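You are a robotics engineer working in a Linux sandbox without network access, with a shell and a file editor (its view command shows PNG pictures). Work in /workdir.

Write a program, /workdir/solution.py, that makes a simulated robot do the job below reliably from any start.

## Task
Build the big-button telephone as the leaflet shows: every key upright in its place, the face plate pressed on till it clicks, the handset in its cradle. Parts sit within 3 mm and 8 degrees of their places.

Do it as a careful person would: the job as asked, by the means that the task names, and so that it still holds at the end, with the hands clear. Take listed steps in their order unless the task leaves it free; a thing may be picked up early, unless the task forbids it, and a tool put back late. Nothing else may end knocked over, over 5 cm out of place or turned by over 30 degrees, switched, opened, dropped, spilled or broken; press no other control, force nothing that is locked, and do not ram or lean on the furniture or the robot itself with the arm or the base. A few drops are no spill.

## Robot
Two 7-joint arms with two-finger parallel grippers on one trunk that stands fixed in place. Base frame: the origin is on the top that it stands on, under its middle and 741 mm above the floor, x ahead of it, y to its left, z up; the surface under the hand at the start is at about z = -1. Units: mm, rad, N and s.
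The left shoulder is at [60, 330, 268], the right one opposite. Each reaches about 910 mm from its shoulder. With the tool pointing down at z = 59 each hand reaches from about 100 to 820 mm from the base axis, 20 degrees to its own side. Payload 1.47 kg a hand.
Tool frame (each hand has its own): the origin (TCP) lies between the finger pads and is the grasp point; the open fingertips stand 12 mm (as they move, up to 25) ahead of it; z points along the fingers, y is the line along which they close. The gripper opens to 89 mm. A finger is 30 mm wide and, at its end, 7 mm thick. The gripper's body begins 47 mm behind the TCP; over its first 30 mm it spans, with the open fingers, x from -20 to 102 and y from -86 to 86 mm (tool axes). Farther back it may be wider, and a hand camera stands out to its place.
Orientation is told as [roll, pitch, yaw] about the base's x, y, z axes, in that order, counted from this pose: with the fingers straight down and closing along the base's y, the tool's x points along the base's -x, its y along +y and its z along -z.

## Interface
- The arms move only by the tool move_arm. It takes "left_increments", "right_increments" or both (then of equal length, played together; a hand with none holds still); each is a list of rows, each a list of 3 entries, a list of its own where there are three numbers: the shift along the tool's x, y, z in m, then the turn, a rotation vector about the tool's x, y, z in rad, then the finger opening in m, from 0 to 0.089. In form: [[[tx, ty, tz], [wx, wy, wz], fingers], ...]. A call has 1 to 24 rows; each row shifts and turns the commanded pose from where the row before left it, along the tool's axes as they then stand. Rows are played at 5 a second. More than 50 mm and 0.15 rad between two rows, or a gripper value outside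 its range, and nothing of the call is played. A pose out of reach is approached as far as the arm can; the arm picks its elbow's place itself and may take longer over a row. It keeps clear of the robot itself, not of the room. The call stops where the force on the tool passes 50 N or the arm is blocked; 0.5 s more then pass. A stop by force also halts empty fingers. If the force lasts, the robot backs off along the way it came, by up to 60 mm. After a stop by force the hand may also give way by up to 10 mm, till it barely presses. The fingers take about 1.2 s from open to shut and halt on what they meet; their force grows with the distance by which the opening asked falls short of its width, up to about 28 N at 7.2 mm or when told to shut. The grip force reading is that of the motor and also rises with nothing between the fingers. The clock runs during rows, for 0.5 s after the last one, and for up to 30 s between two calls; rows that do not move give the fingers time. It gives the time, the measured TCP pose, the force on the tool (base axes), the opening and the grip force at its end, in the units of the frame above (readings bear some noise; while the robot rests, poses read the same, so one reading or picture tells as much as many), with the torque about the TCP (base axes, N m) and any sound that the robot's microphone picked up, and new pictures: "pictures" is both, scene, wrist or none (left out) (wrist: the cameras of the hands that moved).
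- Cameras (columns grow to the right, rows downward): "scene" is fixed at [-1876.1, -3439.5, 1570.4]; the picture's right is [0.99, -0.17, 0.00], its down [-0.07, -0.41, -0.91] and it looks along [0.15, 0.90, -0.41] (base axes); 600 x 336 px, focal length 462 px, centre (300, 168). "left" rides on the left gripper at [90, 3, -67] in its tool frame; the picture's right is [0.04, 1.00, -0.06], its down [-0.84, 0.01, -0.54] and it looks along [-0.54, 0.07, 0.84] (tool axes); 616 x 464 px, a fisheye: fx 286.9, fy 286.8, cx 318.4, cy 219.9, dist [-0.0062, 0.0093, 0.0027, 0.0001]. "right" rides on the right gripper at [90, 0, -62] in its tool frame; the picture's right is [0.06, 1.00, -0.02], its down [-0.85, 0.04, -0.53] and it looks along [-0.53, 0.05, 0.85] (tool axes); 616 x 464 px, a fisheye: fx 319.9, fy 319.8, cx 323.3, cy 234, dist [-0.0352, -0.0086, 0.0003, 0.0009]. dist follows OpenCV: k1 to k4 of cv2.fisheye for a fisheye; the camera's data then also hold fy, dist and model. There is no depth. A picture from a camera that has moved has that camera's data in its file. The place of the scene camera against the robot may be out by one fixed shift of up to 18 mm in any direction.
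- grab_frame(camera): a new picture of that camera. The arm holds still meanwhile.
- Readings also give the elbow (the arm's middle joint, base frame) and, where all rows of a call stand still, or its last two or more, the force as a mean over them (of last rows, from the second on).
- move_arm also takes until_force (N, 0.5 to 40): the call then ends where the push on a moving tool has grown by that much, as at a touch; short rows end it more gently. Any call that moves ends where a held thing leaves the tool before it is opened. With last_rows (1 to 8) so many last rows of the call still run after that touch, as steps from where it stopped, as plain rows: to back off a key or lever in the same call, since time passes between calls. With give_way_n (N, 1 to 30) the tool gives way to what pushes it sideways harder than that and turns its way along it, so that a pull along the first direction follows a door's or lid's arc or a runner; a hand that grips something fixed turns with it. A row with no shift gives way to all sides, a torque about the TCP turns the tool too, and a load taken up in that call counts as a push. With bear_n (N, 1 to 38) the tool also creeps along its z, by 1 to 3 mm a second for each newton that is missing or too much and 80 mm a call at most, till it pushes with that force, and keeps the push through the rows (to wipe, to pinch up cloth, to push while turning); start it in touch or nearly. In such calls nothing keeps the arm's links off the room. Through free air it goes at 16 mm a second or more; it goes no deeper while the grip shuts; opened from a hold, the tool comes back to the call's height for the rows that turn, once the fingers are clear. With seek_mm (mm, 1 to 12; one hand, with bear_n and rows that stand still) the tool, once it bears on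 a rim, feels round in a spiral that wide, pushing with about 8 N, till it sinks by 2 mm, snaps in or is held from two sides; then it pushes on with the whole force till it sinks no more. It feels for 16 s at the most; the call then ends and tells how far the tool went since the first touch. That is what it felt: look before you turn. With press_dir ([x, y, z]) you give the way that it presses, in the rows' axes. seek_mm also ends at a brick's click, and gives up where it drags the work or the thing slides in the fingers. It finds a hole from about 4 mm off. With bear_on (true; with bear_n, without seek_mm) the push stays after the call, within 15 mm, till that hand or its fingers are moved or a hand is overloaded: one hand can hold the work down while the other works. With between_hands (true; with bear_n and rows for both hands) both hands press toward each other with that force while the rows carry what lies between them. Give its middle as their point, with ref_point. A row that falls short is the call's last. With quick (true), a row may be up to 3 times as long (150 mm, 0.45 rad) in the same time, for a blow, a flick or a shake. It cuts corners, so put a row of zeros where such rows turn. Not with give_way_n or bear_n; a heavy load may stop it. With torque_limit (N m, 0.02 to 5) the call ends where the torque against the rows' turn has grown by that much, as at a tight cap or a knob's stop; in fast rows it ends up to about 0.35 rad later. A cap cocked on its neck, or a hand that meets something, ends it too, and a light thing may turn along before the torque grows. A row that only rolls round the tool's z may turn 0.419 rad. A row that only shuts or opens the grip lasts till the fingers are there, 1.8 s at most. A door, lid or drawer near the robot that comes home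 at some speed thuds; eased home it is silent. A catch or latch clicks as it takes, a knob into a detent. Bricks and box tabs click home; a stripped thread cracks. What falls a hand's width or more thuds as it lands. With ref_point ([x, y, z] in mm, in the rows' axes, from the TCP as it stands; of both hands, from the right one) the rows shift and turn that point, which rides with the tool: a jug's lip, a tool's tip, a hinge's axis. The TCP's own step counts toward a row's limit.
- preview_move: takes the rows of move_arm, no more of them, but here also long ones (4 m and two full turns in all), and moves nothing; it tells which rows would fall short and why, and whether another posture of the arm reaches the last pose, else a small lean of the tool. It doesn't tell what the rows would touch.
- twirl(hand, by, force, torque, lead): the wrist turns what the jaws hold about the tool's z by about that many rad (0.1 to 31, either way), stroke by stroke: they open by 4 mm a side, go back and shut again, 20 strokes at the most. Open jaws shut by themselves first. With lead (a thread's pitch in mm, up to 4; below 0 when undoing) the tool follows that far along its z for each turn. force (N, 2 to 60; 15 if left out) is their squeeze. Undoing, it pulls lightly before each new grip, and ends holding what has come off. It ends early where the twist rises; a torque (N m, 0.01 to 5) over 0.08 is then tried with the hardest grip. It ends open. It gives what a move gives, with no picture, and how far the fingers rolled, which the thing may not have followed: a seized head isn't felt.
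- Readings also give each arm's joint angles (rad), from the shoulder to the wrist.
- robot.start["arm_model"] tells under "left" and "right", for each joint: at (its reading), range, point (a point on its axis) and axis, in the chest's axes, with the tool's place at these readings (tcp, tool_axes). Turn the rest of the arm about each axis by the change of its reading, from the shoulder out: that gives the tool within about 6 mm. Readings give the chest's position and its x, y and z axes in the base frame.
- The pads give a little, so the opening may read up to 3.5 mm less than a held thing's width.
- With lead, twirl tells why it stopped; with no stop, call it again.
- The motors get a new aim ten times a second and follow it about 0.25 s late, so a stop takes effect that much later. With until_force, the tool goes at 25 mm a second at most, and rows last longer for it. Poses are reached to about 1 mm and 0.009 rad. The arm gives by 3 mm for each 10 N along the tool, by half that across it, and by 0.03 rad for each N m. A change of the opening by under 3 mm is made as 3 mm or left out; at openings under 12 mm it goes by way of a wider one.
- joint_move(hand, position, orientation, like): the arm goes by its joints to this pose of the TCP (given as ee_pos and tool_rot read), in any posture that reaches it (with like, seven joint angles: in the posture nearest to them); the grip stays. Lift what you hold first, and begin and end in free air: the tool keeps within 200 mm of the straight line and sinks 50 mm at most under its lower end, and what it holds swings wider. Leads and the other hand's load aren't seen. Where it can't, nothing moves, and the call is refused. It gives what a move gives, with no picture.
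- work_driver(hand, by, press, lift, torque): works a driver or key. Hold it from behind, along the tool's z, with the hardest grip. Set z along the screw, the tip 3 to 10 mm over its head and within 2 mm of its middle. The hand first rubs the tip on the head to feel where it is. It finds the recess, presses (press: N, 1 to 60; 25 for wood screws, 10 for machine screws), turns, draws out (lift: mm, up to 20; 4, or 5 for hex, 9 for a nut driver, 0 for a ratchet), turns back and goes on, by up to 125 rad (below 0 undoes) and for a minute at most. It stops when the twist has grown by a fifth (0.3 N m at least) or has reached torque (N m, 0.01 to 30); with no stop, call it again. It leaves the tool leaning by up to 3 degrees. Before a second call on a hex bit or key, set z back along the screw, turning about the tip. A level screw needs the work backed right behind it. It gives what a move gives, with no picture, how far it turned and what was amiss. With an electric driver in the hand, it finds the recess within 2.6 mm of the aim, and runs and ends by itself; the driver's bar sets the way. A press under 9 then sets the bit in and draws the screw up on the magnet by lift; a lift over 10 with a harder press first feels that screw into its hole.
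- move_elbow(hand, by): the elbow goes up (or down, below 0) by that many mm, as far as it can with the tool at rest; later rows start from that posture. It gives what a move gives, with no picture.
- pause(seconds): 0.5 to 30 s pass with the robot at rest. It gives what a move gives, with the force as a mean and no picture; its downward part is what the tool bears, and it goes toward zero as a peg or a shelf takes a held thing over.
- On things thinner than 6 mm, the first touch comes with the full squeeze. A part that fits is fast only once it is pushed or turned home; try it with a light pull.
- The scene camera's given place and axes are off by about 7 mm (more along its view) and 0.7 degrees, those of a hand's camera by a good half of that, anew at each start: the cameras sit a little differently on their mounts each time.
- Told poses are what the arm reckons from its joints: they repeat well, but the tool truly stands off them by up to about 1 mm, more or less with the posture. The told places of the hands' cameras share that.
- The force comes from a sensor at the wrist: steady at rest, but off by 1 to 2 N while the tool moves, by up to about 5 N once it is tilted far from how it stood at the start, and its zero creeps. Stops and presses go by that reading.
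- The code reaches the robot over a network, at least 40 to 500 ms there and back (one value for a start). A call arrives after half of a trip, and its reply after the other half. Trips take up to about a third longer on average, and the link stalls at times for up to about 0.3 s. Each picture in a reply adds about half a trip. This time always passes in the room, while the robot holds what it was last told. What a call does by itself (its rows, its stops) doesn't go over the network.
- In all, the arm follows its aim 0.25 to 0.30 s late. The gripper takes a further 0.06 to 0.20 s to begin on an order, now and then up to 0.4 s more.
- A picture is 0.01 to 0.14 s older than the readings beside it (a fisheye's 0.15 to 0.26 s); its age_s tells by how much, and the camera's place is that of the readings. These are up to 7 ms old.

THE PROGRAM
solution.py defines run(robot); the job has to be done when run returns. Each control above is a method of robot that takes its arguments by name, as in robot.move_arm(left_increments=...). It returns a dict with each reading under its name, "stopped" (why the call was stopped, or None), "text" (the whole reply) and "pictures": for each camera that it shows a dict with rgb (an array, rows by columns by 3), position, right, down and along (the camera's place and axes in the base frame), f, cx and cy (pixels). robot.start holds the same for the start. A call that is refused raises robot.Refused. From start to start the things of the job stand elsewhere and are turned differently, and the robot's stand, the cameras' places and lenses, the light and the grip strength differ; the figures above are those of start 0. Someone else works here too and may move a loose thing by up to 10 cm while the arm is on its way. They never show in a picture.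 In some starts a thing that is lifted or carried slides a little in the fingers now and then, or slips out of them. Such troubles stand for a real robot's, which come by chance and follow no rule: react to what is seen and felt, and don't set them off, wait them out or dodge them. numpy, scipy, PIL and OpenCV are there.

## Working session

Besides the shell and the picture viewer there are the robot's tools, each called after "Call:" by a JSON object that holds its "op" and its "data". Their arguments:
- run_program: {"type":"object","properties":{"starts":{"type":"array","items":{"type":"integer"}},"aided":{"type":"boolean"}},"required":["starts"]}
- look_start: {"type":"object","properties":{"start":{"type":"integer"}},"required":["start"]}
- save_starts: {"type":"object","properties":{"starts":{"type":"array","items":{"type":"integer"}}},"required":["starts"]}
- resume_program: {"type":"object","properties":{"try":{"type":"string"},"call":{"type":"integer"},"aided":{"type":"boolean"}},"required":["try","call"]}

Start 0 reads:
time: 0.0
left_ee_pos: [461.2, 39.3, 227.5]
left_tool_rot: [0.0, 0.002, -0.002]
left_contact_force: [0.0, 0.0, 0.0]
left_wrist_torque: [0.0, 0.0, 0.0]
left_gripper_width: 88.8
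left_grip_force: 0.0
left_joint angles: [0.363, 0.091, 0.274, 1.939, -0.026, 1.117, -2.496]
left_elbow: [127.1, 289.0, 554.9]
right_ee_pos: [461.2, -395.2, 314.4]
right_tool_rot: [-0.002, 0.0, 0.0]
right_contact_force: [0.0, 0.0, 0.0]
right_wrist_torque: [0.0, 0.0, 0.0]
right_gripper_width: 88.8
right_grip_force: 0.0
right_joint angles: [-1.051, -0.358, 0.754, 2.044, 0.246, 1.37, 2.763]
right_elbow: [58.0, -254.0, 556.1]
chest position: [0.0, 0.1, 268.1]
chest axes: [[1.0, -0.0003, 0.0], [0.0003, 1.0, 0.0], [0.0, 0.0, 1.0]]
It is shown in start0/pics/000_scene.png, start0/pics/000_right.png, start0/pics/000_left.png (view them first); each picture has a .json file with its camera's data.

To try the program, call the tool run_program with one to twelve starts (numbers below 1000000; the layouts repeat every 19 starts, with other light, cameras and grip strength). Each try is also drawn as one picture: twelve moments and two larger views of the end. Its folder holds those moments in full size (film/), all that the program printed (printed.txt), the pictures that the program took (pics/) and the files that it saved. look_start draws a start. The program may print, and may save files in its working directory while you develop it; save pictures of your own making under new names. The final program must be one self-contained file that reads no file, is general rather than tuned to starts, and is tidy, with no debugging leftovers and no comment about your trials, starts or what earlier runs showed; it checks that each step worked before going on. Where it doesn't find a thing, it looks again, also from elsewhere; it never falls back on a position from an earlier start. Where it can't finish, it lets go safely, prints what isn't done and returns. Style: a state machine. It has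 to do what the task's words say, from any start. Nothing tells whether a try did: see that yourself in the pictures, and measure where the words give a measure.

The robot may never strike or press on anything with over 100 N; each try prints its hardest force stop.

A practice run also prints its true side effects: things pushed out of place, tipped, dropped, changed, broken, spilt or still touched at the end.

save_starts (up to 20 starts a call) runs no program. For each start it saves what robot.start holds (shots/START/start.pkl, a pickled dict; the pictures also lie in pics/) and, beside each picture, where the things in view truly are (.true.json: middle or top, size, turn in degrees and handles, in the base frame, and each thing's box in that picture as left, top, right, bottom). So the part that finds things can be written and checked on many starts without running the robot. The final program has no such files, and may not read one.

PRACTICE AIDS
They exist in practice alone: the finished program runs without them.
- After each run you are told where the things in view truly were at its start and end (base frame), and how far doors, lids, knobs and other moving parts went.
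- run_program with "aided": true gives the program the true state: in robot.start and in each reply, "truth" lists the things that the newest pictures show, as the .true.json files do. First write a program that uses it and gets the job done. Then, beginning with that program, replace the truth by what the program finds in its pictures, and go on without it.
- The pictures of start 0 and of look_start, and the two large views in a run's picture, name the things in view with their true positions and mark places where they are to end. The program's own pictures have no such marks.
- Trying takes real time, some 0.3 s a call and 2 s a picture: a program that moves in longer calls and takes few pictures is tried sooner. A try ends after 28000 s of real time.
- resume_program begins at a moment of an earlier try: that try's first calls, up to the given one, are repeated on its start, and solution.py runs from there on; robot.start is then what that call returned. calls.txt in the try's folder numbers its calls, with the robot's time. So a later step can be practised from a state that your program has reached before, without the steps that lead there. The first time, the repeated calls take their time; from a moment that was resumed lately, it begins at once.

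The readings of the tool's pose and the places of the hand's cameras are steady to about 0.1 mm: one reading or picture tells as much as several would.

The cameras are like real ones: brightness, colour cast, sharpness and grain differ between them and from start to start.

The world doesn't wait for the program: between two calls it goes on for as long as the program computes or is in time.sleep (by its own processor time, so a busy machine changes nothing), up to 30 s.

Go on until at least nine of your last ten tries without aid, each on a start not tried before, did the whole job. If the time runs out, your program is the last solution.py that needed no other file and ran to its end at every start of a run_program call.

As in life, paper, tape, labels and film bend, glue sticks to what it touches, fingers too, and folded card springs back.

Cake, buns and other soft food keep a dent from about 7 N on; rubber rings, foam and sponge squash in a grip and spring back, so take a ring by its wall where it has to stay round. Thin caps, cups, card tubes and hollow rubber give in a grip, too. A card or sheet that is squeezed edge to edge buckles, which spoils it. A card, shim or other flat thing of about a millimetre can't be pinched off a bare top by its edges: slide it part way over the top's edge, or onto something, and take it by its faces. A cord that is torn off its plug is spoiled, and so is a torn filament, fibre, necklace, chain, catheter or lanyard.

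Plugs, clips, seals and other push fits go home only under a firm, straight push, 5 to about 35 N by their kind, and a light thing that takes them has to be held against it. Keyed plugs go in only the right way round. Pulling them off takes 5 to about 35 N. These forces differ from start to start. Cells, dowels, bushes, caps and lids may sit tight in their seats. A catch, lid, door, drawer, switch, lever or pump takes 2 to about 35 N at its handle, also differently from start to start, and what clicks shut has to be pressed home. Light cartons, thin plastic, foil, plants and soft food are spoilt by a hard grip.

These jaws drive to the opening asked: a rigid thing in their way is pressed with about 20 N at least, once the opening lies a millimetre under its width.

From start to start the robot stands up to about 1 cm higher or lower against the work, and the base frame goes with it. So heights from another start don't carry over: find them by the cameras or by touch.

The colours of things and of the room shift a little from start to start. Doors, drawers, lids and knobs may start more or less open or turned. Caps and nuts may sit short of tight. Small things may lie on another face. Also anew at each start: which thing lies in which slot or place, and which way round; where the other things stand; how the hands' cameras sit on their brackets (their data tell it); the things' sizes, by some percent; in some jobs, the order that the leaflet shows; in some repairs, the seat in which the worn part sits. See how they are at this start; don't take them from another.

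```bash
cd /workdir; ls -laR . | head -50; cat start0/pics/*.json; nproc; free -g; python3 -c "import cv2, scipy, numpy, sys; print(cv2.__version__, scipy.__version__, numpy.__version__, sys.version)"
```

```text
.:
total 16
drwxr-xr-x  4 agent agent 4096 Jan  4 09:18 .
drwxr-xr-x 22 root  root  4096 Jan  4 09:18 ..
drwxr-xr-x  2 agent agent 4096 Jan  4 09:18 pics
drwxr-xr-x  3 agent agent 4096 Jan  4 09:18 start0

./pics:
total 8
drwxr-xr-x 2 agent agent 4096 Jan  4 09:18 .
drwxr-xr-x 4 agent agent 4096 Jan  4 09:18 ..

./start0:
total 12
drwxr-xr-x 3 agent agent 4096 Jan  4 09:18 .
drwxr-xr-x 4 agent agent 4096 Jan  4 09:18 ..
drwxr-xr-x 2 agent agent 4096 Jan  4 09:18 pics

./start0/pics:
total 1164
drwxr-xr-x 2 agent agent   4096 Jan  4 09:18 .
drwxr-xr-x 3 agent agent   4096 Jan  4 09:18 ..
-rw-r--r-- 1 agent agent    270 Jan  1  1970 000_left.json
-rw-r--r-- 1 agent agent 417501 Jan  1  1970 000_left.png
-rw-r--r-- 1 agent agent    272 Jan  1  1970 000_right.json
-rw-r--r-- 1 agent agent 356997 Jan  1  1970 000_right.png
-rw-r--r-- 1 agent agent    200 Jan  1  1970 000_scene.json
-rw-r--r-- 1 agent agent 389871 Jan  1  1970 000_scene.png
{"position": [370.9, 42.0, 296.0], "right": [-0.0412, 0.9976, 0.0563], "down": [0.8434, 0.0044, 0.5372], "along": [0.5357, 0.0697, -0.8416], "f": 286.9, "cx": 318.4, "cy": 219.9, "fy": 286.8, "dist": [-0.0062, 0.0093, 0.0027, 0.0001], "model": "fisheye", "age_s": 0.217}{"position": [371.7, -394.1, 375.1], "right": [-0.0626, 0.9978, 0.0236], "down": [0.8452, 0.0404, 0.533], "along": [0.5308, 0.0534, -0.8459], "f": 319.9, "cx": 323.3, "cy": 234.0, "fy": 319.8, "dist": [-0.0352, -0.0086, 0.0003, 0.0009], "model": "fisheye", "age_s": 0.241}{"position": [-1876.1, -3439.5, 1570.4], "right": [0.9855, -0.1695, 0.0], "down": [-0.0701, -0.4076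, -0.9104], "along": [0.1543, 0.8973, -0.4136], "f": 461.6, "cx": 300.0, "cy": 168.0, "age_s": 0.031}2
               total        used        free      shared  buff/cache   available
Mem:               3           0           3           0           0           3
Swap:              0           0           0
4.12.0 1.16.1 2.3.5 3.13.15 (main, Aug  5 2026, 12:25:43) [GCC 15.3.0]
```

View /workdir/start0/pics/000_scene.png

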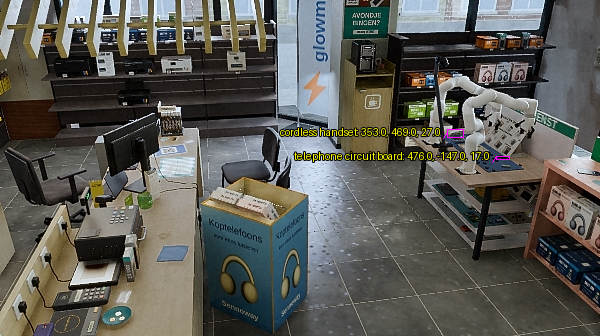

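View /workdir/start0/pics/000_right.png

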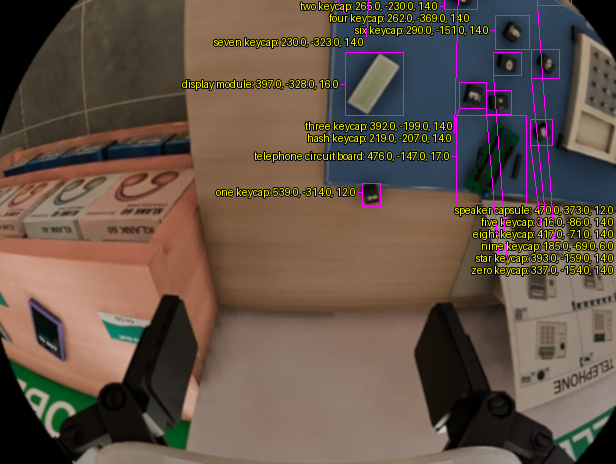

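View /workdir/start0/pics/000_left.png

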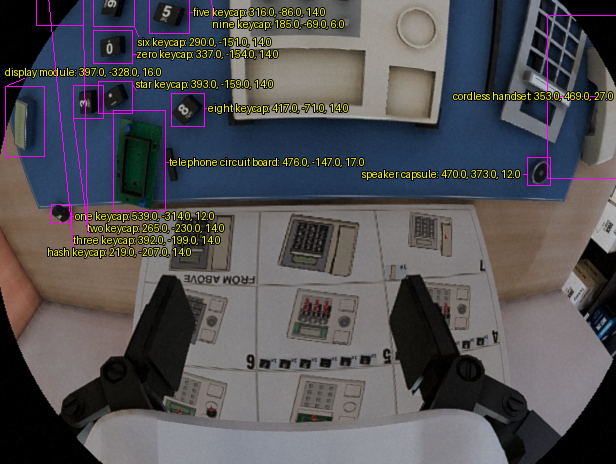

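Call:
{"op": "save_starts", "data": {"starts": [0,1,2,3,4,5,6,7,8,9,10,11,12,13,14,15,16,17,18]}}

```text
shots/0: start.pkl, pics/000_scene.true.json, pics/000_right.true.json, pics/000_left.true.json
shots/1: start.pkl, pics/000_scene.true.json, pics/000_right.true.json, pics/000_left.true.json
shots/2: start.pkl, pics/000_scene.true.json, pics/000_right.true.json, pics/000_left.true.json
shots/3: start.pkl, pics/000_scene.true.json, pics/000_right.true.json, pics/000_left.true.json
shots/4: start.pkl, pics/000_scene.true.json, pics/000_right.true.json, pics/000_left.true.json
shots/5: start.pkl, pics/000_scene.true.json, pics/000_right.true.json, pics/000_left.true.json
shots/6: start.pkl, pics/000_scene.true.json, pics/000_right.true.json, pics/000_left.true.json
shots/7: start.pkl, pics/000_scene.true.json, pics/000_right.true.json, pics/000_left.true.json
shots/8: start.pkl, pics/000_scene.true.json, pics/000_right.true.json, pics/000_left.true.json
shots/9: start.pkl, pics/000_scene.true.json, pics/000_right.true.json, pics/000_left.true.json
shots/10: start.pkl, pics/000_scene.true.json, pics/000_right.true.json, pics/000_left.true.json
shots/11: start.pkl, pics/000_scene.true.json, pics/000_right.true.json, pics/000_left.true.json
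shots/12: start.pkl, pics/000_scene.true.json, pics/000_right.true.json, pics/000_left.true.json
shots/13: start.pkl, pics/000_scene.true.json, pics/000_right.true.json, pics/000_left.true.json
shots/14: start.pkl, pics/000_scene.true.json, pics/000_right.true.json, pics/000_left.true.json
shots/15: start.pkl, pics/000_scene.true.json, pics/000_right.true.json, pics/000_left.true.json
shots/16: start.pkl, pics/000_scene.true.json, pics/000_right.true.json, pics/000_left.true.json
shots/17: start.pkl, pics/000_scene.true.json, pics/000_right.true.json, pics/000_left.true.json
shots/18: start.pkl, pics/000_scene.true.json, pics/000_right.true.json, pics/000_left.true.json
```

Call:
{"op": "look_start", "data": {"start": 1}}

```text
time: 0.0
left_ee_pos: [462.0, -33.5, 255.8]
left_tool_rot: [0.0, 0.0, 0.002]
left_contact_force: [0.0, 0.0, 0.0]
left_wrist_torque: [0.0, 0.0, 0.0]
left_gripper_width: 88.9
left_grip_force: 0.1
left_joint angles: [0.461, 0.237, 0.309, 1.677, -0.075, 1.239, -2.353]
left_elbow: [158.0, 263.1, 541.0]
right_ee_pos: [442.4, -424.3, 348.9]
right_tool_rot: [0.0, 0.0, 0.0]
right_contact_force: [0.0, 0.0, 0.0]
right_wrist_torque: [0.0, 0.0, 0.0]
right_gripper_width: 88.9
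right_grip_force: 0.0
right_joint angles: [-1.208, -0.429, 0.764, 1.976, 0.293, 1.489, 2.627]
right_elbow: [63.1, -235.1, 550.0]
chest position: [-0.1, 0.1, 267.8]
chest axes: [[1.0, 0.0002, 0.0], [-0.0002, 1.0, 0.0], [0.0, 0.0, 1.0]]
pictures: runs/002_start1/pics/000_scene.png, runs/002_start1/pics/000_right.png, runs/002_start1/pics/000_left.png
```

```bash
cd /workdir; ls shots/0 shots/0/pics; for f in shots/0/pics/*.true.json; do echo $f; cat $f; echo; done; python3 -c "
import pickle
s=pickle.load(open('shots/0/start.pkl','rb'))
for k,v in s.items():
    if k=='pictures':
        for c,p in v.items(): print(c,{a:(b if a!='rgb' else b.shape) for a,b in p.items()})
    else: print(k,v)
"
```

```text
shots/0:
pics
start.pkl

shots/0/pics:
000_left.json
000_left.png
000_left.true.json
000_right.json
000_right.png
000_right.true.json
000_scene.json
000_scene.png
000_scene.true.json
shots/0/pics/000_left.true.json
{"time_s": 0.0, "things": [{"name": "telephone circuit board", "centre": [476.0, -147.0, 17.0], "size": [106.0, 52.0, 10.0], "yaw": -19.0, "tilt": 6, "foot_top_z": [7.0, 26.0], "box": [113, 110, 165, 210]}, {"name": "display module", "centre": [397.0, -328.0, 16.0], "size": [68.0, 27.0, 17.0], "yaw": -27.0, "tilt": 0, "foot_top_z": [7.0, 25.0], "box": [5, 86, 44, 156]}, {"name": "speaker capsule", "centre": [470.0, 373.0, 12.0], "size": [35.0, 35.0, 11.0], "yaw": 16.0, "tilt": 0, "foot_top_z": [7.0, 18.0], "box": [527, 157, 550, 185]}, {"name": "one keycap", "centre": [539.0, -314.0, 12.0], "size": [26.0, 19.0, 14.0], "yaw": 22.0, "tilt": 23, "foot_top_z": [-1.0, 24.0], "box": [51, 204, 71, 223]}, {"name": "two keycap", "centre": [265.0, -230.0, 14.0], "size": [26.0, 19.0, 14.0], "yaw": -93.0, "tilt": 0, "foot_top_z": [7.0, 21.0], "box": [36, -22, 83, 25]}, {"name":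 "three keycap", "centre": [392.0, -199.0, 14.0], "size": [26.0, 19.0, 14.0], "yaw": 173.0, "tilt": 0, "foot_top_z": [7.0, 21.0], "box": [73, 85, 103, 118]}, {"name": "four keycap", "centre": [262.0, -369.0, 14.0], "size": [26.0, 19.0, 14.0], "yaw": 69.0, "tilt": 0, "foot_top_z": [7.0, 21.0]}, {"name": "five keycap", "centre": [316.0, -86.0, 14.0], "size": [26.0, 19.0, 14.0], "yaw": 67.0, "tilt": 0, "foot_top_z": [7.0, 21.0], "box": [149, -5, 189, 33]}, {"name": "six keycap", "centre": [290.0, -151.0, 14.0], "size": [26.0, 19.0, 14.0], "yaw": -22.0, "tilt": 0, "foot_top_z": [7.0, 21.0], "box": [93, -19, 134, 26]}, {"name": "seven keycap", "centre": [230.0, -323.0, 14.0], "size": [26.0, 19.0, 14.0], "yaw": 142.0, "tilt": 0, "foot_top_z": [7.0, 21.0]}, {"name": "eight keycap", "centre": [417.0, -71.0, 14.0], "size": [26.0, 19.0, 14.0], "yaw": 132.0, "tilt": 0, "foot_top_z": [7.0, 21.0], "box": [171, 93, 204, 126]}, {"name": "nine keycap", "centre": [185.0, -69.0, 6.0], "size": [26.0, 19.0, 14.0], "yaw": 90.0, "tilt": 0, "foot_top_z": [-1.0, 13.0], "box": [179, -98, 208, -87]}, {"name": "star keycap", "centre": [393.0, -159.0, 14.0], "size": [26.0, 19.0, 14.0], "yaw": 108.0, "tilt": 0, "foot_top_z": [7.0, 21.0], "box": [98, 81, 132, 113]}, {"name": "zero keycap", "centre": [337.0, -154.0, 14.0], "size": [26.0, 19.0, 14.0], "yaw": -93.0, "tilt": 0, "foot_top_z": [7.0, 21.0], "box": [93, 30, 132, 63]}, {"name": "hash keycap", "centre": [219.0, -207.0, 14.0], "size": [26.0, 19.0, 14.0], "yaw": -108.0, "tilt": 0, "foot_top_z": [7.0, 21.0], "box": [47, -61, 99, -14]}, {"name": "cordless handset", "centre": [353.0, 469.0, 27.0], "size": [46.0, 179.0, 40.0], "yaw": -70.0, "tilt": 0, "foot_top_z": [7.0, 47.0], "box": [547, 15, 645, 178]}]}
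shots/0/pics/000_right.true.json
{"time_s": 0.0, "things": [{"name": "telephone circuit board", "centre": [476.0, -147.0, 17.0], "size": [106.0, 52.0, 10.0], "yaw": -19.0, "tilt": 6, "foot_top_z": [7.0, 26.0], "box": [456, 115, 526, 203]}, {"name": "display module", "centre": [397.0, -328.0, 16.0], "size": [68.0, 27.0, 17.0], "yaw": -27.0, "tilt": 0, "foot_top_z": [7.0, 25.0], "box": [345, 52, 403, 115]}, {"name": "speaker capsule", "centre": [470.0, 373.0, 12.0], "size": [35.0, 35.0, 11.0], "yaw": 16.0, "tilt": 0, "foot_top_z": [7.0, 18.0], "box": [643, 187, 654, 205]}, {"name": "one keycap", "centre": [539.0, -314.0, 12.0], "size": [26.0, 19.0, 14.0], "yaw": 22.0, "tilt": 23, "foot_top_z": [-1.0, 24.0], "box": [362, 183, 380, 206]}, {"name": "two keycap", "centre": [265.0, -230.0, 14.0], "size": [26.0, 19.0, 14.0], "yaw": -93.0, "tilt": 0, "foot_top_z": [7.0, 21.0], "box": [444, -16, 477, 9]}, {"name": "three keycap", "centre": [392.0, -199.0, 14.0], "size": [26.0, 19.0, 14.0], "yaw": 173.0, "tilt": 0, "foot_top_z": [7.0, 21.0], "box": [459, 82, 486, 108]}, {"name": "four keycap", "centre": [262.0, -369.0, 14.0], "size": [26.0, 19.0, 14.0], "yaw": 69.0, "tilt": 0, "foot_top_z": [7.0, 21.0], "box": [329, -40, 360, -16]}, {"name": "five keycap", "centre": [316.0, -86.0, 14.0], "size": [26.0, 19.0, 14.0], "yaw": 67.0, "tilt": 0, "foot_top_z": [7.0, 21.0], "box": [531, 49, 559, 78]}, {"name": "six keycap", "centre": [290.0, -151.0, 14.0], "size": [26.0, 19.0, 14.0], "yaw": -22.0, "tilt": 0, "foot_top_z": [7.0, 21.0], "box": [495, 15, 529, 49]}, {"name": "seven keycap", "centre": [230.0, -323.0, 14.0], "size": [26.0, 19.0, 14.0], "yaw": 142.0, "tilt": 0, "foot_top_z": [7.0, 21.0], "box": [370, -59, 404, -31]}, {"name": "eight keycap", "centre": [417.0, -71.0, 14.0], "size":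 [26.0, 19.0, 14.0], "yaw": 132.0, "tilt": 0, "foot_top_z": [7.0, 21.0], "box": [530, 119, 552, 145]}, {"name": "nine keycap", "centre": [185.0, -69.0, 6.0], "size": [26.0, 19.0, 14.0], "yaw": 90.0, "tilt": 0, "foot_top_z": [-1.0, 13.0], "box": [537, -26, 571, 5]}, {"name": "star keycap", "centre": [393.0, -159.0, 14.0], "size": [26.0, 19.0, 14.0], "yaw": 108.0, "tilt": 0, "foot_top_z": [7.0, 21.0], "box": [486, 90, 511, 114]}, {"name": "zero keycap", "centre": [337.0, -154.0, 14.0], "size": [26.0, 19.0, 14.0], "yaw": -93.0, "tilt": 0, "foot_top_z": [7.0, 21.0], "box": [493, 52, 521, 75]}, {"name": "hash keycap", "centre": [219.0, -207.0, 14.0], "size": [26.0, 19.0, 14.0], "yaw": -108.0, "tilt": 0, "foot_top_z": [7.0, 21.0], "box": [458, -43, 497, -13]}, {"name": "cordless handset", "centre": [353.0, 469.0, 27.0], "size": [46.0, 179.0, 40.0], "yaw": -70.0, "tilt": 0, "foot_top_z": [7.0, 47.0]}]}
shots/0/pics/000_scene.true.json
{"time_s": 0.0, "things": [{"name": "telephone circuit board", "centre": [476.0, -147.0, 17.0], "size": [106.0, 52.0, 10.0], "yaw": -19.0, "tilt": 6, "foot_top_z": [7.0, 26.0], "box": [496, 156, 509, 159]}, {"name": "display module", "centre": [397.0, -328.0, 16.0], "size": [68.0, 27.0, 17.0], "yaw": -27.0, "tilt": 0, "foot_top_z": [7.0, 25.0]}, {"name": "speaker capsule", "centre": [470.0, 373.0, 12.0], "size": [35.0, 35.0, 11.0], "yaw": 16.0, "tilt": 0, "foot_top_z": [7.0, 18.0]}, {"name": "one keycap", "centre": [539.0, -314.0, 12.0], "size": [26.0, 19.0, 14.0], "yaw": 22.0, "tilt": 23, "foot_top_z": [-1.0, 24.0]}, {"name": "two keycap", "centre": [265.0, -230.0, 14.0], "size": [26.0, 19.0, 14.0], "yaw": -93.0, "tilt": 0, "foot_top_z": [7.0, 21.0]}, {"name": "three keycap", "centre": [392.0, -199.0, 14.0], "size": [26.0, 19.0, 14.0], "yaw": 173.0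, "tilt": 0, "foot_top_z": [7.0, 21.0]}, {"name": "four keycap", "centre": [262.0, -369.0, 14.0], "size": [26.0, 19.0, 14.0], "yaw": 69.0, "tilt": 0, "foot_top_z": [7.0, 21.0]}, {"name": "five keycap", "centre": [316.0, -86.0, 14.0], "size": [26.0, 19.0, 14.0], "yaw": 67.0, "tilt": 0, "foot_top_z": [7.0, 21.0]}, {"name": "six keycap", "centre": [290.0, -151.0, 14.0], "size": [26.0, 19.0, 14.0], "yaw": -22.0, "tilt": 0, "foot_top_z": [7.0, 21.0]}, {"name": "seven keycap", "centre": [230.0, -323.0, 14.0], "size": [26.0, 19.0, 14.0], "yaw": 142.0, "tilt": 0, "foot_top_z": [7.0, 21.0]}, {"name": "eight keycap", "centre": [417.0, -71.0, 14.0], "size": [26.0, 19.0, 14.0], "yaw": 132.0, "tilt": 0, "foot_top_z": [7.0, 21.0]}, {"name": "nine keycap", "centre": [185.0, -69.0, 6.0], "size": [26.0, 19.0, 14.0], "yaw": 90.0, "tilt": 0, "foot_top_z": [-1.0, 13.0]}, {"name": "star keycap", "centre": [393.0, -159.0, 14.0], "size": [26.0, 19.0, 14.0], "yaw": 108.0, "tilt": 0, "foot_top_z": [7.0, 21.0]}, {"name": "zero keycap", "centre": [337.0, -154.0, 14.0], "size": [26.0, 19.0, 14.0], "yaw": -93.0, "tilt": 0, "foot_top_z": [7.0, 21.0]}, {"name": "hash keycap", "centre": [219.0, -207.0, 14.0], "size": [26.0, 19.0, 14.0], "yaw": -108.0, "tilt": 0, "foot_top_z": [7.0, 21.0]}, {"name": "cordless handset", "centre": [353.0, 469.0, 27.0], "size": [46.0, 179.0, 40.0], "yaw": -70.0, "tilt": 0, "foot_top_z": [7.0, 47.0], "box": [447, 129, 463, 137]}]}
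stopped None
text time: 0.0
left_ee_pos: [461.2, 39.3, 227.5]
left_tool_rot: [0.0, 0.002, -0.002]
left_contact_force: [0.0, 0.0, 0.0]
left_wrist_torque: [0.0, 0.0, 0.0]
left_gripper_width: 88.8
left_grip_force: 0.0
left_joint angles: [0.363, 0.091, 0.274, 1.939, -0.026, 1.117, -2.496]
left_elbow: [127.1, 289.0, 554.9]
right_ee_pos: [461.2, -395.2, 314.4]
right_tool_rot: [-0.002, 0.0, 0.0]
right_contact_force: [0.0, 0.0, 0.0]
right_wrist_torque: [0.0, 0.0, 0.0]
right_gripper_width: 88.8
right_grip_force: 0.0
right_joint angles: [-1.051, -0.358, 0.754, 2.044, 0.246, 1.37, 2.763]
right_elbow: [58.0, -254.0, 556.1]
chest position: [0.0, 0.1, 268.1]
chest axes: [[1.0, -0.0003, 0.0], [0.0003, 1.0, 0.0], [0.0, 0.0, 1.0]]
time 0.0
left_ee_pos [461.2, 39.3, 227.5]
left_tool_rot [0.0, 0.002, -0.002]
left_contact_force [0.0, 0.0, 0.0]
left_wrist_torque [0.0, 0.0, 0.0]
left_gripper_width 88.8
left_grip_force 0.0
left_joint angles [0.363, 0.091, 0.274, 1.939, -0.026, 1.117, -2.496]
left_elbow [127.1, 289.0, 554.9]
right_ee_pos [461.2, -395.2, 314.4]
right_tool_rot [-0.002, 0.0, 0.0]
right_contact_force [0.0, 0.0, 0.0]
right_wrist_torque [0.0, 0.0, 0.0]
right_gripper_width 88.8
right_grip_force 0.0
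right_joint angles [-1.051, -0.358, 0.754, 2.044, 0.246, 1.37, 2.763]
right_elbow [58.0, -254.0, 556.1]
chest position [0.0, 0.1, 268.1]
chest axes [[1.0, -0.0003, 0.0], [0.0003, 1.0, 0.0], [0.0, 0.0, 1.0]]
scene {'position': array([-1876.1, -3439.5,  1570.4]), 'right': array([ 0.9855, -0.1695,  0.    ]), 'down': array([-0.0701, -0.4076, -0.9104]), 'along': array([ 0.1543,  0.8973, -0.4136]), 'f': 461.6, 'cx': 300.0, 'cy': 168.0, 'age_s': 0.031, 'rgb': (336, 600, 3)}
right {'position': array([ 371.7, -394.1,  375.1]), 'right': array([-0.0626,  0.9978,  0.0236]), 'down': array([0.8452, 0.0404, 0.533 ]), 'along': array([ 0.5308,  0.0534, -0.8459]), 'f': 319.9, 'cx': 323.3, 'cy': 234.0, 'fy': 319.8, 'dist': array([-0.0352, -0.0086,  0.0003,  0.0009]), 'model': 'fisheye', 'age_s': 0.241, 'rgb': (464, 616, 3)}
left {'position': array([370.9,  42. , 296. ]), 'right': array([-0.0412,  0.9976,  0.0563]), 'down': array([0.8434, 0.0044, 0.5372]), 'along': array([ 0.5357,  0.0697, -0.8416]), 'f': 286.9, 'cx': 318.4, 'cy': 219.9, 'fy': 286.8, 'dist': array([-0.0062,  0.0093,  0.0027,  0.0001]), 'model': 'fisheye', 'age_s': 0.217, 'rgb': (464, 616, 3)}
arm_model {'left': {'at': [0.3625, 0.09058, 0.27367, 1.93836, -0.0267, 1.11719, -2.49617], 'range': [[-3.05433, 3.05433], [-2.02458, 2.05949], [-3.05433, 3.05433], [-0.05236, 3.15905], [-3.05433, 3.05433], [-1.65806, 3.10669], [-3.05433, 3.05433]], 'point': [[60.0, 330.0, 0.0], [60.0, 330.0, 0.0], [84.8, 320.6, 291.8], [126.8, 289.5, 287.3], [400.7, 85.1, 206.4], [400.7, 85.1, 206.4], [461.3, 39.4, 109.3]], 'axis': [[0.0, 0.0, -1.0], [0.3546, 0.935, 0.0], [-0.0846, 0.0321, -0.9959], [0.5931, 0.8047, -0.0245], [-0.7167, 0.5416, 0.4392], [0.6027, 0.798, -0.0005], [0.0012, -0.0003, 1.0]], 'slides': [False, False, False, False, False, False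, False], 'tcp': [461.1, 39.4, -40.5], 'tool_axes': [[-1.0, 0.0014, 0.0012], [0.0014, 1.0, 0.0003], [-0.0012, 0.0003, -1.0]]}, 'right': {'at': [-1.05104, -0.35727, 0.75433, 2.04291, 0.24574, 1.37026, 2.76216], 'range': [[-3.05433, 3.05433], [-2.02458, 2.05949], [-3.05433, 3.05433], [-0.05236, 3.15905], [-3.05433, 3.05433], [-1.65806, 3.10669], [-3.05433, 3.05433]], 'point': [[60.0, -330.0, 0.0], [60.0, -330.0, 0.0], [9.1, -241.1, 274.5], [58.1, -254.3, 287.9], [390.8, -366.6, 293.3], [390.8, -366.6, 293.3], [461.4, -394.8, 196.3]], 'axis': [[0.0, 0.0, 1.0], [0.868, 0.4966, 0.0], [-0.1736, 0.3035, 0.9369], [0.3139, 0.9188, -0.2394], [0.9103, -0.363, -0.1992], [0.3702, 0.929, -0.0011], [-0.0004, -0.0011, -1.0]], 'slides': [False, False, False, False, False, False, False], 'tcp': [461.3, -395.0, 46.5], 'tool_axes': [[-1.0, -0.0003, 0.0004], [-0.0003, 1.0, -0.0011], [-0.0004, -0.0011, -1.0]]}}
```

View /workdir/runs/002_start1/pics/000_left.png

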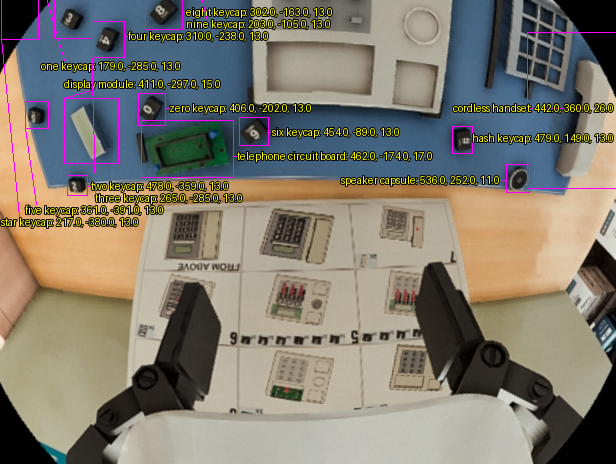

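View /workdir/runs/002_start1/pics/000_right.png

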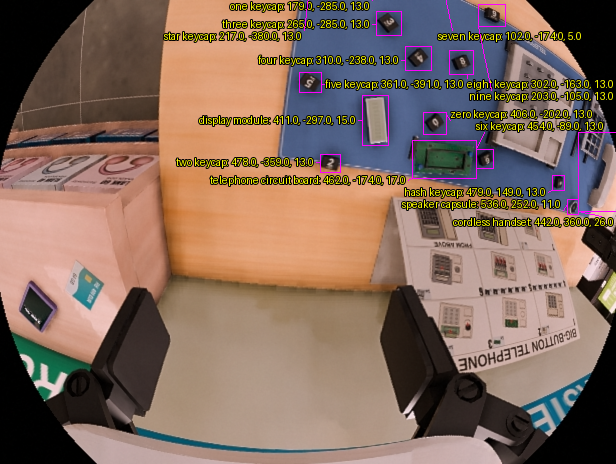

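```bash
cd /workdir; mkdir -p dev view; cat > dev/summ.py <<'E'
import json,glob
for s in range(19):
    T={}
    for f in glob.glob(f'shots/{s}/pics/*.true.json'):
        for t in json.load(open(f))['things']: T[t['name']]=t
    print('== start',s,len(T))
    for n,t in T.items():
        extra={k:v for k,v in t.items() if k not in('name','centre','size','yaw','tilt','foot_top_z','box')}
        if 'keycap' in n and t['tilt']==0 and n!='one keycap': continue
        print('  ',n,t.get('centre'),t['size'],t['yaw'],t['tilt'],t['foot_top_z'],extra or '')
    print('   keys',[(n.split()[0],int(t['centre'][0]),int(t['centre'][1]),int(t['centre'][2])) for n,t in T.items() if 'keycap' in n])
E
python3 dev/summ.py
python3 -c "
import cv2,numpy as np
for k,rng in enumerate([range(0,6),range(6,12),range(12,18)]):
    ims=[cv2.rotate(cv2.imread(f'shots/{s}/pics/000_left.png'),cv2.ROTATE_180) for s in rng]
    cv2.imwrite(f'view/m{k}.png',np.vstack([np.hstack(ims[:3]),np.hstack(ims[3:])]))
"
```

```text
== start 0 16
   telephone circuit board [476.0, -147.0, 17.0] [106.0, 52.0, 10.0] -19.0 6 [7.0, 26.0] 
   display module [397.0, -328.0, 16.0] [68.0, 27.0, 17.0] -27.0 0 [7.0, 25.0] 
   speaker capsule [470.0, 373.0, 12.0] [35.0, 35.0, 11.0] 16.0 0 [7.0, 18.0] 
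   one keycap [539.0, -314.0, 12.0] [26.0, 19.0, 14.0] 22.0 23 [-1.0, 24.0] 
   cordless handset [353.0, 469.0, 27.0] [46.0, 179.0, 40.0] -70.0 0 [7.0, 47.0] 
   keys [('one', 539, -314, 12), ('two', 265, -230, 14), ('three', 392, -199, 14), ('four', 262, -369, 14), ('five', 316, -86, 14), ('six', 290, -151, 14), ('seven', 230, -323, 14), ('eight', 417, -71, 14), ('nine', 185, -69, 6), ('star', 393, -159, 14), ('zero', 337, -154, 14), ('hash', 219, -207, 14)]
== start 1 16
   telephone circuit board [462.0, -174.0, 17.0] [102.0, 50.0, 9.0] 93.0 7 [6.0, 28.0] 
   display module [411.0, -297.0, 15.0] [65.0, 26.0, 17.0] -170.0 0 [6.0, 23.0] 
   speaker capsule [536.0, 252.0, 11.0] [33.0, 33.0, 10.0] -141.0 0 [6.0, 16.0] 
   one keycap [179.0, -285.0, 13.0] [25.0, 19.0, 13.0] 88.0 0 [6.0, 19.0] 
   cordless handset [442.0, 360.0, 26.0] [45.0, 172.0, 39.0] -94.0 0 [6.0, 45.0] 
   keys [('one', 179, -285, 13), ('two', 478, -359, 13), ('three', 265, -285, 13), ('four', 310, -238, 13), ('five', 361, -391, 13), ('six', 454, -89, 13), ('seven', 102, -174, 5), ('eight', 302, -163, 13), ('nine', 203, -105, 13), ('star', 217, -380, 13), ('zero', 406, -202, 13), ('hash', 479, 149, 13)]
== start 2 16
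   telephone circuit board [501.0, -78.0, 12.0] [110.0, 54.0, 10.0] -89.0 0 [7.0, 17.0] 
   display module [556.0, -211.0, 9.0] [70.0, 28.0, 18.0] 176.0 0 [0.0, 18.0] 
   speaker capsule [483.0, 427.0, 5.0] [36.0, 36.0, 11.0] 31.0 0 [0.0, 11.0] 
   one keycap [521.0, -293.0, 7.0] [27.0, 20.0, 14.0] 36.0 0 [0.0, 14.0] 
   cordless handset [319.0, 486.0, 21.0] [48.0, 184.0, 41.0] -85.0 0 [0.0, 41.0] 
   keys [('one', 521, -293, 7), ('two', 248, -199, 7), ('three', 462, 135, 7), ('four', 243, -268, 7), ('five', 304, -310, 7), ('six', 325, -22, 7), ('seven', 278, -98, 7), ('eight', 379, -98, 7), ('nine', 152, 25, -1), ('star', 364, -245, 7), ('zero', 403, -35, 7), ('hash', 152, -171, -1)]
== start 3 16
   telephone circuit board [495.0, -150.0, 14.0] [109.0, 54.0, 10.0] -167.0 0 [9.0, 19.0] 
   display module [389.0, -172.0, 11.0] [70.0, 28.0, 18.0] -13.0 0 [2.0, 20.0] 
   speaker capsule [477.0, 301.0, 7.0] [36.0, 36.0, 11.0] 148.0 0 [2.0, 13.0] 
   one keycap [265.0, -341.0, 9.0] [27.0, 20.0, 14.0] -39.0 0 [2.0, 16.0] 
   four keycap [199.0, -335.0, 6.0] [27.0, 20.0, 14.0] 116.0 23 [-6.0, 19.0] 
   cordless handset [351.0, 401.0, 23.0] [48.0, 184.0, 41.0] 96.0 0 [2.0, 43.0] 
   keys [('one', 265, -341, 9), ('two', 222, -212, 9), ('three', 441, -103, 9), ('four', 199, -335, 6), ('five', 401, -294, 9), ('six', 224, -71, 9), ('seven', 481, 29, 9), ('eight', 320, -203, 9), ('nine', 475, -340, 9), ('star', 487, 92, 9), ('zero', 162, -244, 1), ('hash', 405, -76, 9)]
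== start 4 16
   telephone circuit board [444.0, -197.0, 12.0] [102.0, 50.0, 9.0] -58.0 0 [7.0, 16.0] 
   display module [465.0, -376.0, 9.0] [65.0, 26.0, 17.0] 78.0 0 [1.0, 17.0] 
   speaker capsule [486.0, 251.0, 6.0] [33.0, 33.0, 10.0] 65.0 0 [1.0, 11.0] 
   one keycap [228.0, -87.0, 7.0] [25.0, 19.0, 13.0] 80.0 0 [1.0, 14.0] 
   cordless handset [370.0, 361.0, 20.0] [44.0, 171.0, 38.0] 76.0 0 [1.0, 39.0] 
   keys [('one', 228, -87, 7), ('two', 249, -360, 7), ('three', 409, -104, 7), ('four', 410, -402, 7), ('five', 195, -301, 7), ('six', 343, -185, 7), ('seven', 493, -61, 7), ('eight', 202, -251, 7), ('nine', 309, -304, 7), ('star', 204, -367, 7), ('zero', 78, -173, 0), ('hash', 311, -178, 7)]
== start 5 16
   telephone circuit board [479.0, -116.0, 11.0] [109.0, 54.0, 10.0] -93.0 0 [6.0, 16.0] 
   display module [465.0, -305.0, 8.0] [69.0, 28.0, 18.0] 36.0 0 [-1.0, 17.0] 
   speaker capsule [475.0, 360.0, 5.0] [36.0, 36.0, 11.0] 4.0 0 [-1.0, 10.0] 
   one keycap [459.0, 37.0, 6.0] [27.0, 20.0, 14.0] -66.0 0 [-1.0, 13.0] 
   cordless handset [345.0, 500.0, 20.0] [48.0, 183.0, 41.0] -69.0 0 [-1.0, 40.0] 
   face plate [311.0, 316.0, 15.0] [125.0, 180.0, 17.0] -88.0 0 [6.0, 23.0] 
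   telephone leaflet [633.0, 133.0, 119.0] [405.0, 186.0, 256.0] -89.0 0 [-9.0, 247.0] 
   telephone base [330.0, 106.0, 16.0] [208.0, 194.0, 33.0] -90.0 0 [-1.0, 32.0] 
   keys [('one', 459, 37, 6), ('two', 319, -49, 6), ('three', 394, -207, 6), ('five', 509, -212, 6), ('six', 489, -15, 6), ('seven', 200, -146, 6), ('eight', 467, 185, 6), ('star', 312, -167, 6), ('hash', 132, -225, -2)]
== start 6 16
   telephone circuit board [484.0, -220.0, 10.0] [104.0, 51.0, 9.0] -141.0 7 [-1.0, 20.0] 
   display module [376.0, -427.0, 7.0] [66.0, 27.0, 17.0] -103.0 0 [-1.0, 16.0] 
   speaker capsule [433.0, 262.0, 4.0] [34.0, 34.0, 10.0] -108.0 0 [-1.0, 9.0] 
   one keycap [331.0, -169.0, 5.0] [26.0, 19.0, 13.0] 71.0 0 [-1.0, 12.0] 
   cordless handset [314.0, 410.0, 16.0] [45.0, 175.0, 39.0] -117.0 3 [-9.0, 41.0] 
   keys [('one', 331, -169, 5), ('two', 456, 95, 5), ('three', 226, -317, 5), ('four', 199, -258, -2), ('five', 443, -408, 5), ('six', 335, -231, 5), ('seven', 299, -425, 5), ('eight', 518, -425, 5), ('nine', 273, -224, 5), ('star', 223, -129, 5), ('zero', 389, -144, 5), ('hash', 136, -272, -2)]
== start 7 16
   telephone circuit board [464.0, -160.0, 11.0] [105.0, 52.0, 10.0] 88.0 0 [6.0, 16.0] 
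   display module [483.0, -361.0, 8.0] [67.0, 27.0, 17.0] -13.0 0 [-1.0, 17.0] 
   speaker capsule [422.0, 248.0, 5.0] [34.0, 34.0, 11.0] -113.0 0 [-1.0, 10.0] 
   one keycap [244.0, -308.0, 6.0] [26.0, 19.0, 13.0] 125.0 0 [-1.0, 13.0] 
   cordless handset [380.0, 406.0, 19.0] [46.0, 177.0, 40.0] -89.0 0 [-1.0, 39.0] 
   keys [('one', 244, -308, 6), ('two', 349, -284, 6), ('three', 197, -105, 6), ('four', 260, -250, 6), ('five', 446, -19, 6), ('six', 321, -379, 6), ('seven', 394, -80, 6), ('eight', 352, -79, 6), ('nine', 227, -199, 6), ('star', 447, 70, 6), ('zero', 265, -371, 6), ('hash', 409, -320, 6)]
== start 8 16
   telephone circuit board [445.0, -142.0, 17.0] [103.0, 51.0, 9.0] 110.0 0 [13.0, 22.0] 
   display module [388.0, -372.0, 15.0] [66.0, 26.0, 17.0] -4.0 0 [6.0, 23.0] 
   speaker capsule [504.0, 292.0, 11.0] [34.0, 34.0, 10.0] 37.0 0 [6.0, 16.0] 
   one keycap [260.0, -343.0, 13.0] [25.0, 19.0, 13.0] 109.0 0 [6.0, 19.0] 
   cordless handset [386.0, 417.0, 26.0] [45.0, 173.0, 39.0] -104.0 0 [6.0, 45.0] 
   face plate [342.0, 273.0, 21.0] [118.0, 170.0, 16.0] -93.0 0 [13.0, 29.0] 
   price card [575.0, -670.0, 159.0] [86.0, 54.0, 1.0] -109.0 0 [159.0, 160.0] 
   keys [('one', 260, -343, 13), ('two', 474, 49, 13), ('three', 195, -178, 13), ('four', 343, -83, 13), ('five', 312, -307, 13), ('seven', 420, -329, 13), ('eight', 458, -35, 13), ('star', 217, -282, 13), ('zero', 475, 110, 13), ('hash', 163, -220, 5)]
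== start 9 16
   telephone circuit board [450.0, -131.0, 11.0] [103.0, 50.0, 9.0] 82.0 0 [6.0, 15.0] 
   display module [440.0, -241.0, 8.0] [65.0, 26.0, 17.0] 128.0 0 [-1.0, 16.0] 
   speaker capsule [497.0, 305.0, 5.0] [34.0, 34.0, 10.0] -159.0 0 [-1.0, 10.0] 
   one keycap [517.0, -387.0, -1.0] [25.0, 19.0, 13.0] -155.0 0 [-8.0, 5.0] 
   cordless handset [296.0, 485.0, 16.0] [45.0, 172.0, 39.0] -67.0 5 [-8.0, 41.0] 
   keys [('one', 517, -387, -1), ('two', 241, -309, 6), ('three', 453, 4, 6), ('four', 88, -193, -1), ('five', 183, -58, 6), ('six', 280, -358, 6), ('seven', 301, -157, 6), ('eight', 366, -78, 6), ('nine', 210, -165, 6), ('star', 468, 74, 6), ('zero', 89, -145, -1), ('hash', 311, -326, 6)]
== start 10 16
   telephone circuit board [487.0, -116.0, 13.0] [106.0, 52.0, 10.0] 96.0 0 [9.0, 18.0] 
   display module [353.0, -270.0, 10.0] [67.0, 27.0, 17.0] -47.0 0 [2.0, 19.0] 
   speaker capsule [502.0, 353.0, 7.0] [35.0, 35.0, 11.0] -45.0 0 [2.0, 12.0] 
   one keycap [336.0, -335.0, 9.0] [26.0, 19.0, 13.0] -144.0 0 [2.0, 15.0] 
   zero keycap [198.0, -125.0, 6.0] [26.0, 19.0, 13.0] -147.0 19 [-6.0, 17.0] 
   cordless handset [414.0, 438.0, 22.0] [46.0, 178.0, 40.0] -92.0 0 [2.0, 42.0] 
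   keys [('one', 336, -335, 9), ('two', 506, 32, 9), ('three', 376, -131, 9), ('four', 266, -119, 9), ('five', 552, -250, 1), ('six', 269, -159, 9), ('seven', 292, -335, 9), ('eight', 478, 91, 9), ('nine', 292, -79, 9), ('star', 362, -66, 9), ('zero', 198, -125, 6), ('hash', 241, -289, 9)]
== start 11 16
   telephone circuit board [437.0, -189.0, 11.0] [105.0, 51.0, 10.0] -98.0 0 [7.0, 16.0] 
   display module [356.0, -283.0, 8.0] [67.0, 27.0, 17.0] 164.0 0 [0.0, 17.0] 
   speaker capsule [481.0, 294.0, 5.0] [34.0, 34.0, 10.0] -105.0 0 [0.0, 10.0] 
   one keycap [268.0, -378.0, 7.0] [26.0, 19.0, 13.0] 56.0 0 [0.0, 13.0] 
   five keycap [505.0, -262.0, 4.0] [26.0, 19.0, 13.0] -141.0 22 [-8.0, 16.0] 
   cordless handset [317.0, 374.0, 20.0] [46.0, 176.0, 40.0] -77.0 0 [0.0, 39.0] 
   keys [('one', 268, -378, 7), ('two', 195, -192, 7), ('three', 273, -105, 7), ('four', 478, 16, 7), ('five', 505, -262, 4), ('six', 284, -153, 7), ('seven', 397, -390, 7), ('eight', 258, -245, 7), ('nine', 329, -182, 7), ('star', 476, -45, 7), ('zero', 192, -393, 7), ('hash', 184, -318, 7)]
== start 12 16
   telephone circuit board [433.0, -87.0, 15.0] [103.0, 50.0, 9.0] 100.0 0 [11.0, 20.0] 
   display module [422.0, -206.0, 12.0] [65.0, 26.0, 17.0] -87.0 0 [4.0, 21.0] 
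   speaker capsule [477.0, 353.0, 9.0] [34.0, 34.0, 10.0] 142.0 0 [4.0, 14.0] 
   one keycap [514.0, -255.0, 7.0] [25.0, 19.0, 13.0] -98.0 23 [-3.0, 18.0] 
   nine keycap [174.0, -79.0, 8.0] [25.0, 19.0, 13.0] 3.0 27 [-3.0, 20.0] 
   cordless handset [274.0, 516.0, 21.0] [45.0, 173.0, 39.0] -129.0 3 [-3.0, 45.0] 
   keys [('one', 514, -255, 7), ('two', 364, -239, 11), ('three', 445, 147, 11), ('four', 169, -290, 3), ('five', 327, -113, 11), ('six', 475, 14, 11), ('seven', 210, -183, 11), ('eight', 305, -49, 11), ('nine', 174, -79, 8), ('star', 259, -76, 11), ('zero', 272, -238, 11), ('hash', 129, -236, 3)]
== start 13 16
   telephone circuit board [496.0, -189.0, 14.0] [109.0, 53.0, 10.0] 88.0 0 [9.0, 19.0] 
   display module [470.0, -320.0, 11.0] [69.0, 28.0, 18.0] 108.0 0 [2.0, 20.0] 
   speaker capsule [213.0, -321.0, 7.0] [36.0, 36.0, 11.0] -26.0 0 [2.0, 13.0] 
   one keycap [271.0, -307.0, 9.0] [27.0, 20.0, 14.0] -14.0 0 [2.0, 16.0] 
   cordless handset [356.0, 381.0, 22.0] [48.0, 183.0, 41.0] -88.0 0 [2.0, 43.0] 
   keys [('one', 271, -307, 9), ('two', 414, -153, 9), ('three', 488, -57, 9), ('four', 210, -382, 9), ('five', 240, -143, 9), ('six', 544, 278, 9), ('seven', 453, -93, 9), ('eight', 298, -386, 9), ('nine', 425, -210, 9), ('star', 437, -362, 9), ('zero', 382, -181, 9), ('hash', 286, -172, 9)]
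== start 14 16
   telephone circuit board [487.0, -168.0, 15.0] [108.0, 53.0, 10.0] 34.0 6 [5.0, 25.0] 
   display module [420.0, -377.0, 14.0] [69.0, 27.0, 18.0] 0.0 0 [5.0, 23.0] 
   speaker capsule [521.0, 324.0, 11.0] [35.0, 35.0, 11.0] 82.0 0 [5.0, 16.0] 
   one keycap [522.0, -373.0, 12.0] [26.0, 20.0, 14.0] -87.0 0 [5.0, 19.0] 
   cordless handset [384.0, 466.0, 23.0] [47.0, 181.0, 41.0] 177.0 3 [-2.0, 49.0] 
   keys [('one', 522, -373, 12), ('two', 380, -67, 12), ('three', 293, -229, 12), ('four', 479, -14, 12), ('five', 213, -18, 12), ('six', 366, -155, 12), ('seven', 261, -358, 12), ('eight', 357, -369, 12), ('nine', 484, 48, 12), ('star', 221, -373, 12), ('zero', 142, -171, 4), ('hash', 214, -246, 12)]
== start 15 16
   telephone circuit board [467.0, -31.0, 10.0] [105.0, 52.0, 10.0] 81.0 0 [5.0, 15.0] 
   display module [384.0, -202.0, 7.0] [67.0, 27.0, 17.0] -10.0 0 [-2.0, 16.0] 
   speaker capsule [458.0, 444.0, 4.0] [35.0, 35.0, 11.0] 43.0 0 [-2.0, 9.0] 
   one keycap [271.0, -152.0, 5.0] [26.0, 19.0, 13.0] -17.0 0 [-2.0, 12.0] 
   four keycap [170.0, -74.0, 1.0] [26.0, 19.0, 13.0] -109.0 26 [-9.0, 11.0] 
   nine keycap [173.0, 79.0, 1.0] [26.0, 19.0, 13.0] -107.0 25 [-9.0, 11.0] 
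   cordless handset [426.0, 529.0, 18.0] [46.0, 177.0, 40.0] 105.0 0 [-2.0, 38.0] 
   keys [('one', 271, -152, 5), ('two', 349, -23, 5), ('three', 449, 102, 5), ('four', 170, -74, 1), ('five', 240, -214, 5), ('six', 400, -148, 5), ('seven', 167, -217, -3), ('eight', 411, -3, 5), ('nine', 173, 79, 1), ('star', 398, 38, 5), ('zero', 67, -124, -3), ('hash', 322, -232, 5)]
== start 16 16
   telephone circuit board [456.0, -189.0, 18.0] [107.0, 52.0, 10.0] 68.0 0 [13.0, 23.0] 
   display module [494.0, -320.0, 15.0] [68.0, 27.0, 17.0] 146.0 0 [6.0, 24.0] 
   speaker capsule [511.0, 298.0, 11.0] [35.0, 35.0, 11.0] 57.0 0 [6.0, 17.0] 
   one keycap [448.0, 51.0, 13.0] [26.0, 19.0, 14.0] 87.0 0 [6.0, 20.0] 
   cordless handset [367.0, 386.0, 26.0] [47.0, 180.0, 40.0] 85.0 0 [6.0, 46.0] 
   keys [('one', 448, 51, 13), ('two', 473, 119, 13), ('three', 348, -107, 13), ('four', 203, -366, 13), ('five', 378, -231, 13), ('six', 246, -387, 13), ('seven', 488, -55, 13), ('eight', 438, -402, 13), ('nine', 223, -243, 13), ('star', 185, -206, 13), ('zero', 222, -97, 13), ('hash', 188, -316, 13)]
== start 17 16
   telephone circuit board [479.0, -125.0, 13.0] [108.0, 53.0, 10.0] -147.0 6 [3.0, 23.0] 
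   display module [449.0, -229.0, 12.0] [69.0, 27.0, 18.0] -164.0 0 [3.0, 21.0] 
   speaker capsule [436.0, 417.0, 8.0] [35.0, 35.0, 11.0] -116.0 0 [3.0, 14.0] 
   one keycap [554.0, -252.0, 6.0] [26.0, 20.0, 14.0] -134.0 16 [-5.0, 17.0] 
   cordless handset [328.0, 484.0, 21.0] [47.0, 181.0, 41.0] -180.0 3 [-5.0, 46.0] 
   keys [('one', 554, -252, 6), ('two', 356, -27, 10), ('three', 211, -312, 10), ('four', 373, -311, 10), ('five', 478, 117, 10), ('six', 514, 0, 10), ('seven', 114, -191, 2), ('eight', 274, -255, 10), ('nine', 78, 32, 2), ('star', 324, -75, 10), ('zero', 289, -335, 10), ('hash', 154, -124, 2)]
== start 18 16
   telephone circuit board [419.0, -92.0, 16.0] [104.0, 51.0, 9.0] -92.0 0 [12.0, 21.0] 
   display module [438.0, -245.0, 14.0] [66.0, 26.0, 17.0] -127.0 0 [5.0, 22.0] 
   speaker capsule [365.0, 358.0, 10.0] [34.0, 34.0, 10.0] -20.0 0 [5.0, 15.0] 
   one keycap [250.0, -29.0, 12.0] [26.0, 19.0, 13.0] 38.0 0 [5.0, 18.0] 
   cordless handset [295.0, 517.0, 22.0] [45.0, 175.0, 39.0] -27.0 3 [-3.0, 47.0] 
   keys [('one', 250, -29, 12), ('two', 314, -319, 12), ('three', 329, -106, 12), ('four', 366, -238, 12), ('five', 276, -272, 12), ('six', 424, 100, 12), ('seven', 129, -145, 4), ('eight', 190, -74, 12), ('nine', 125, 15, 4), ('star', 395, 162, 12), ('zero', -20, -216, 4), ('hash', 240, -110, 12)]
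```

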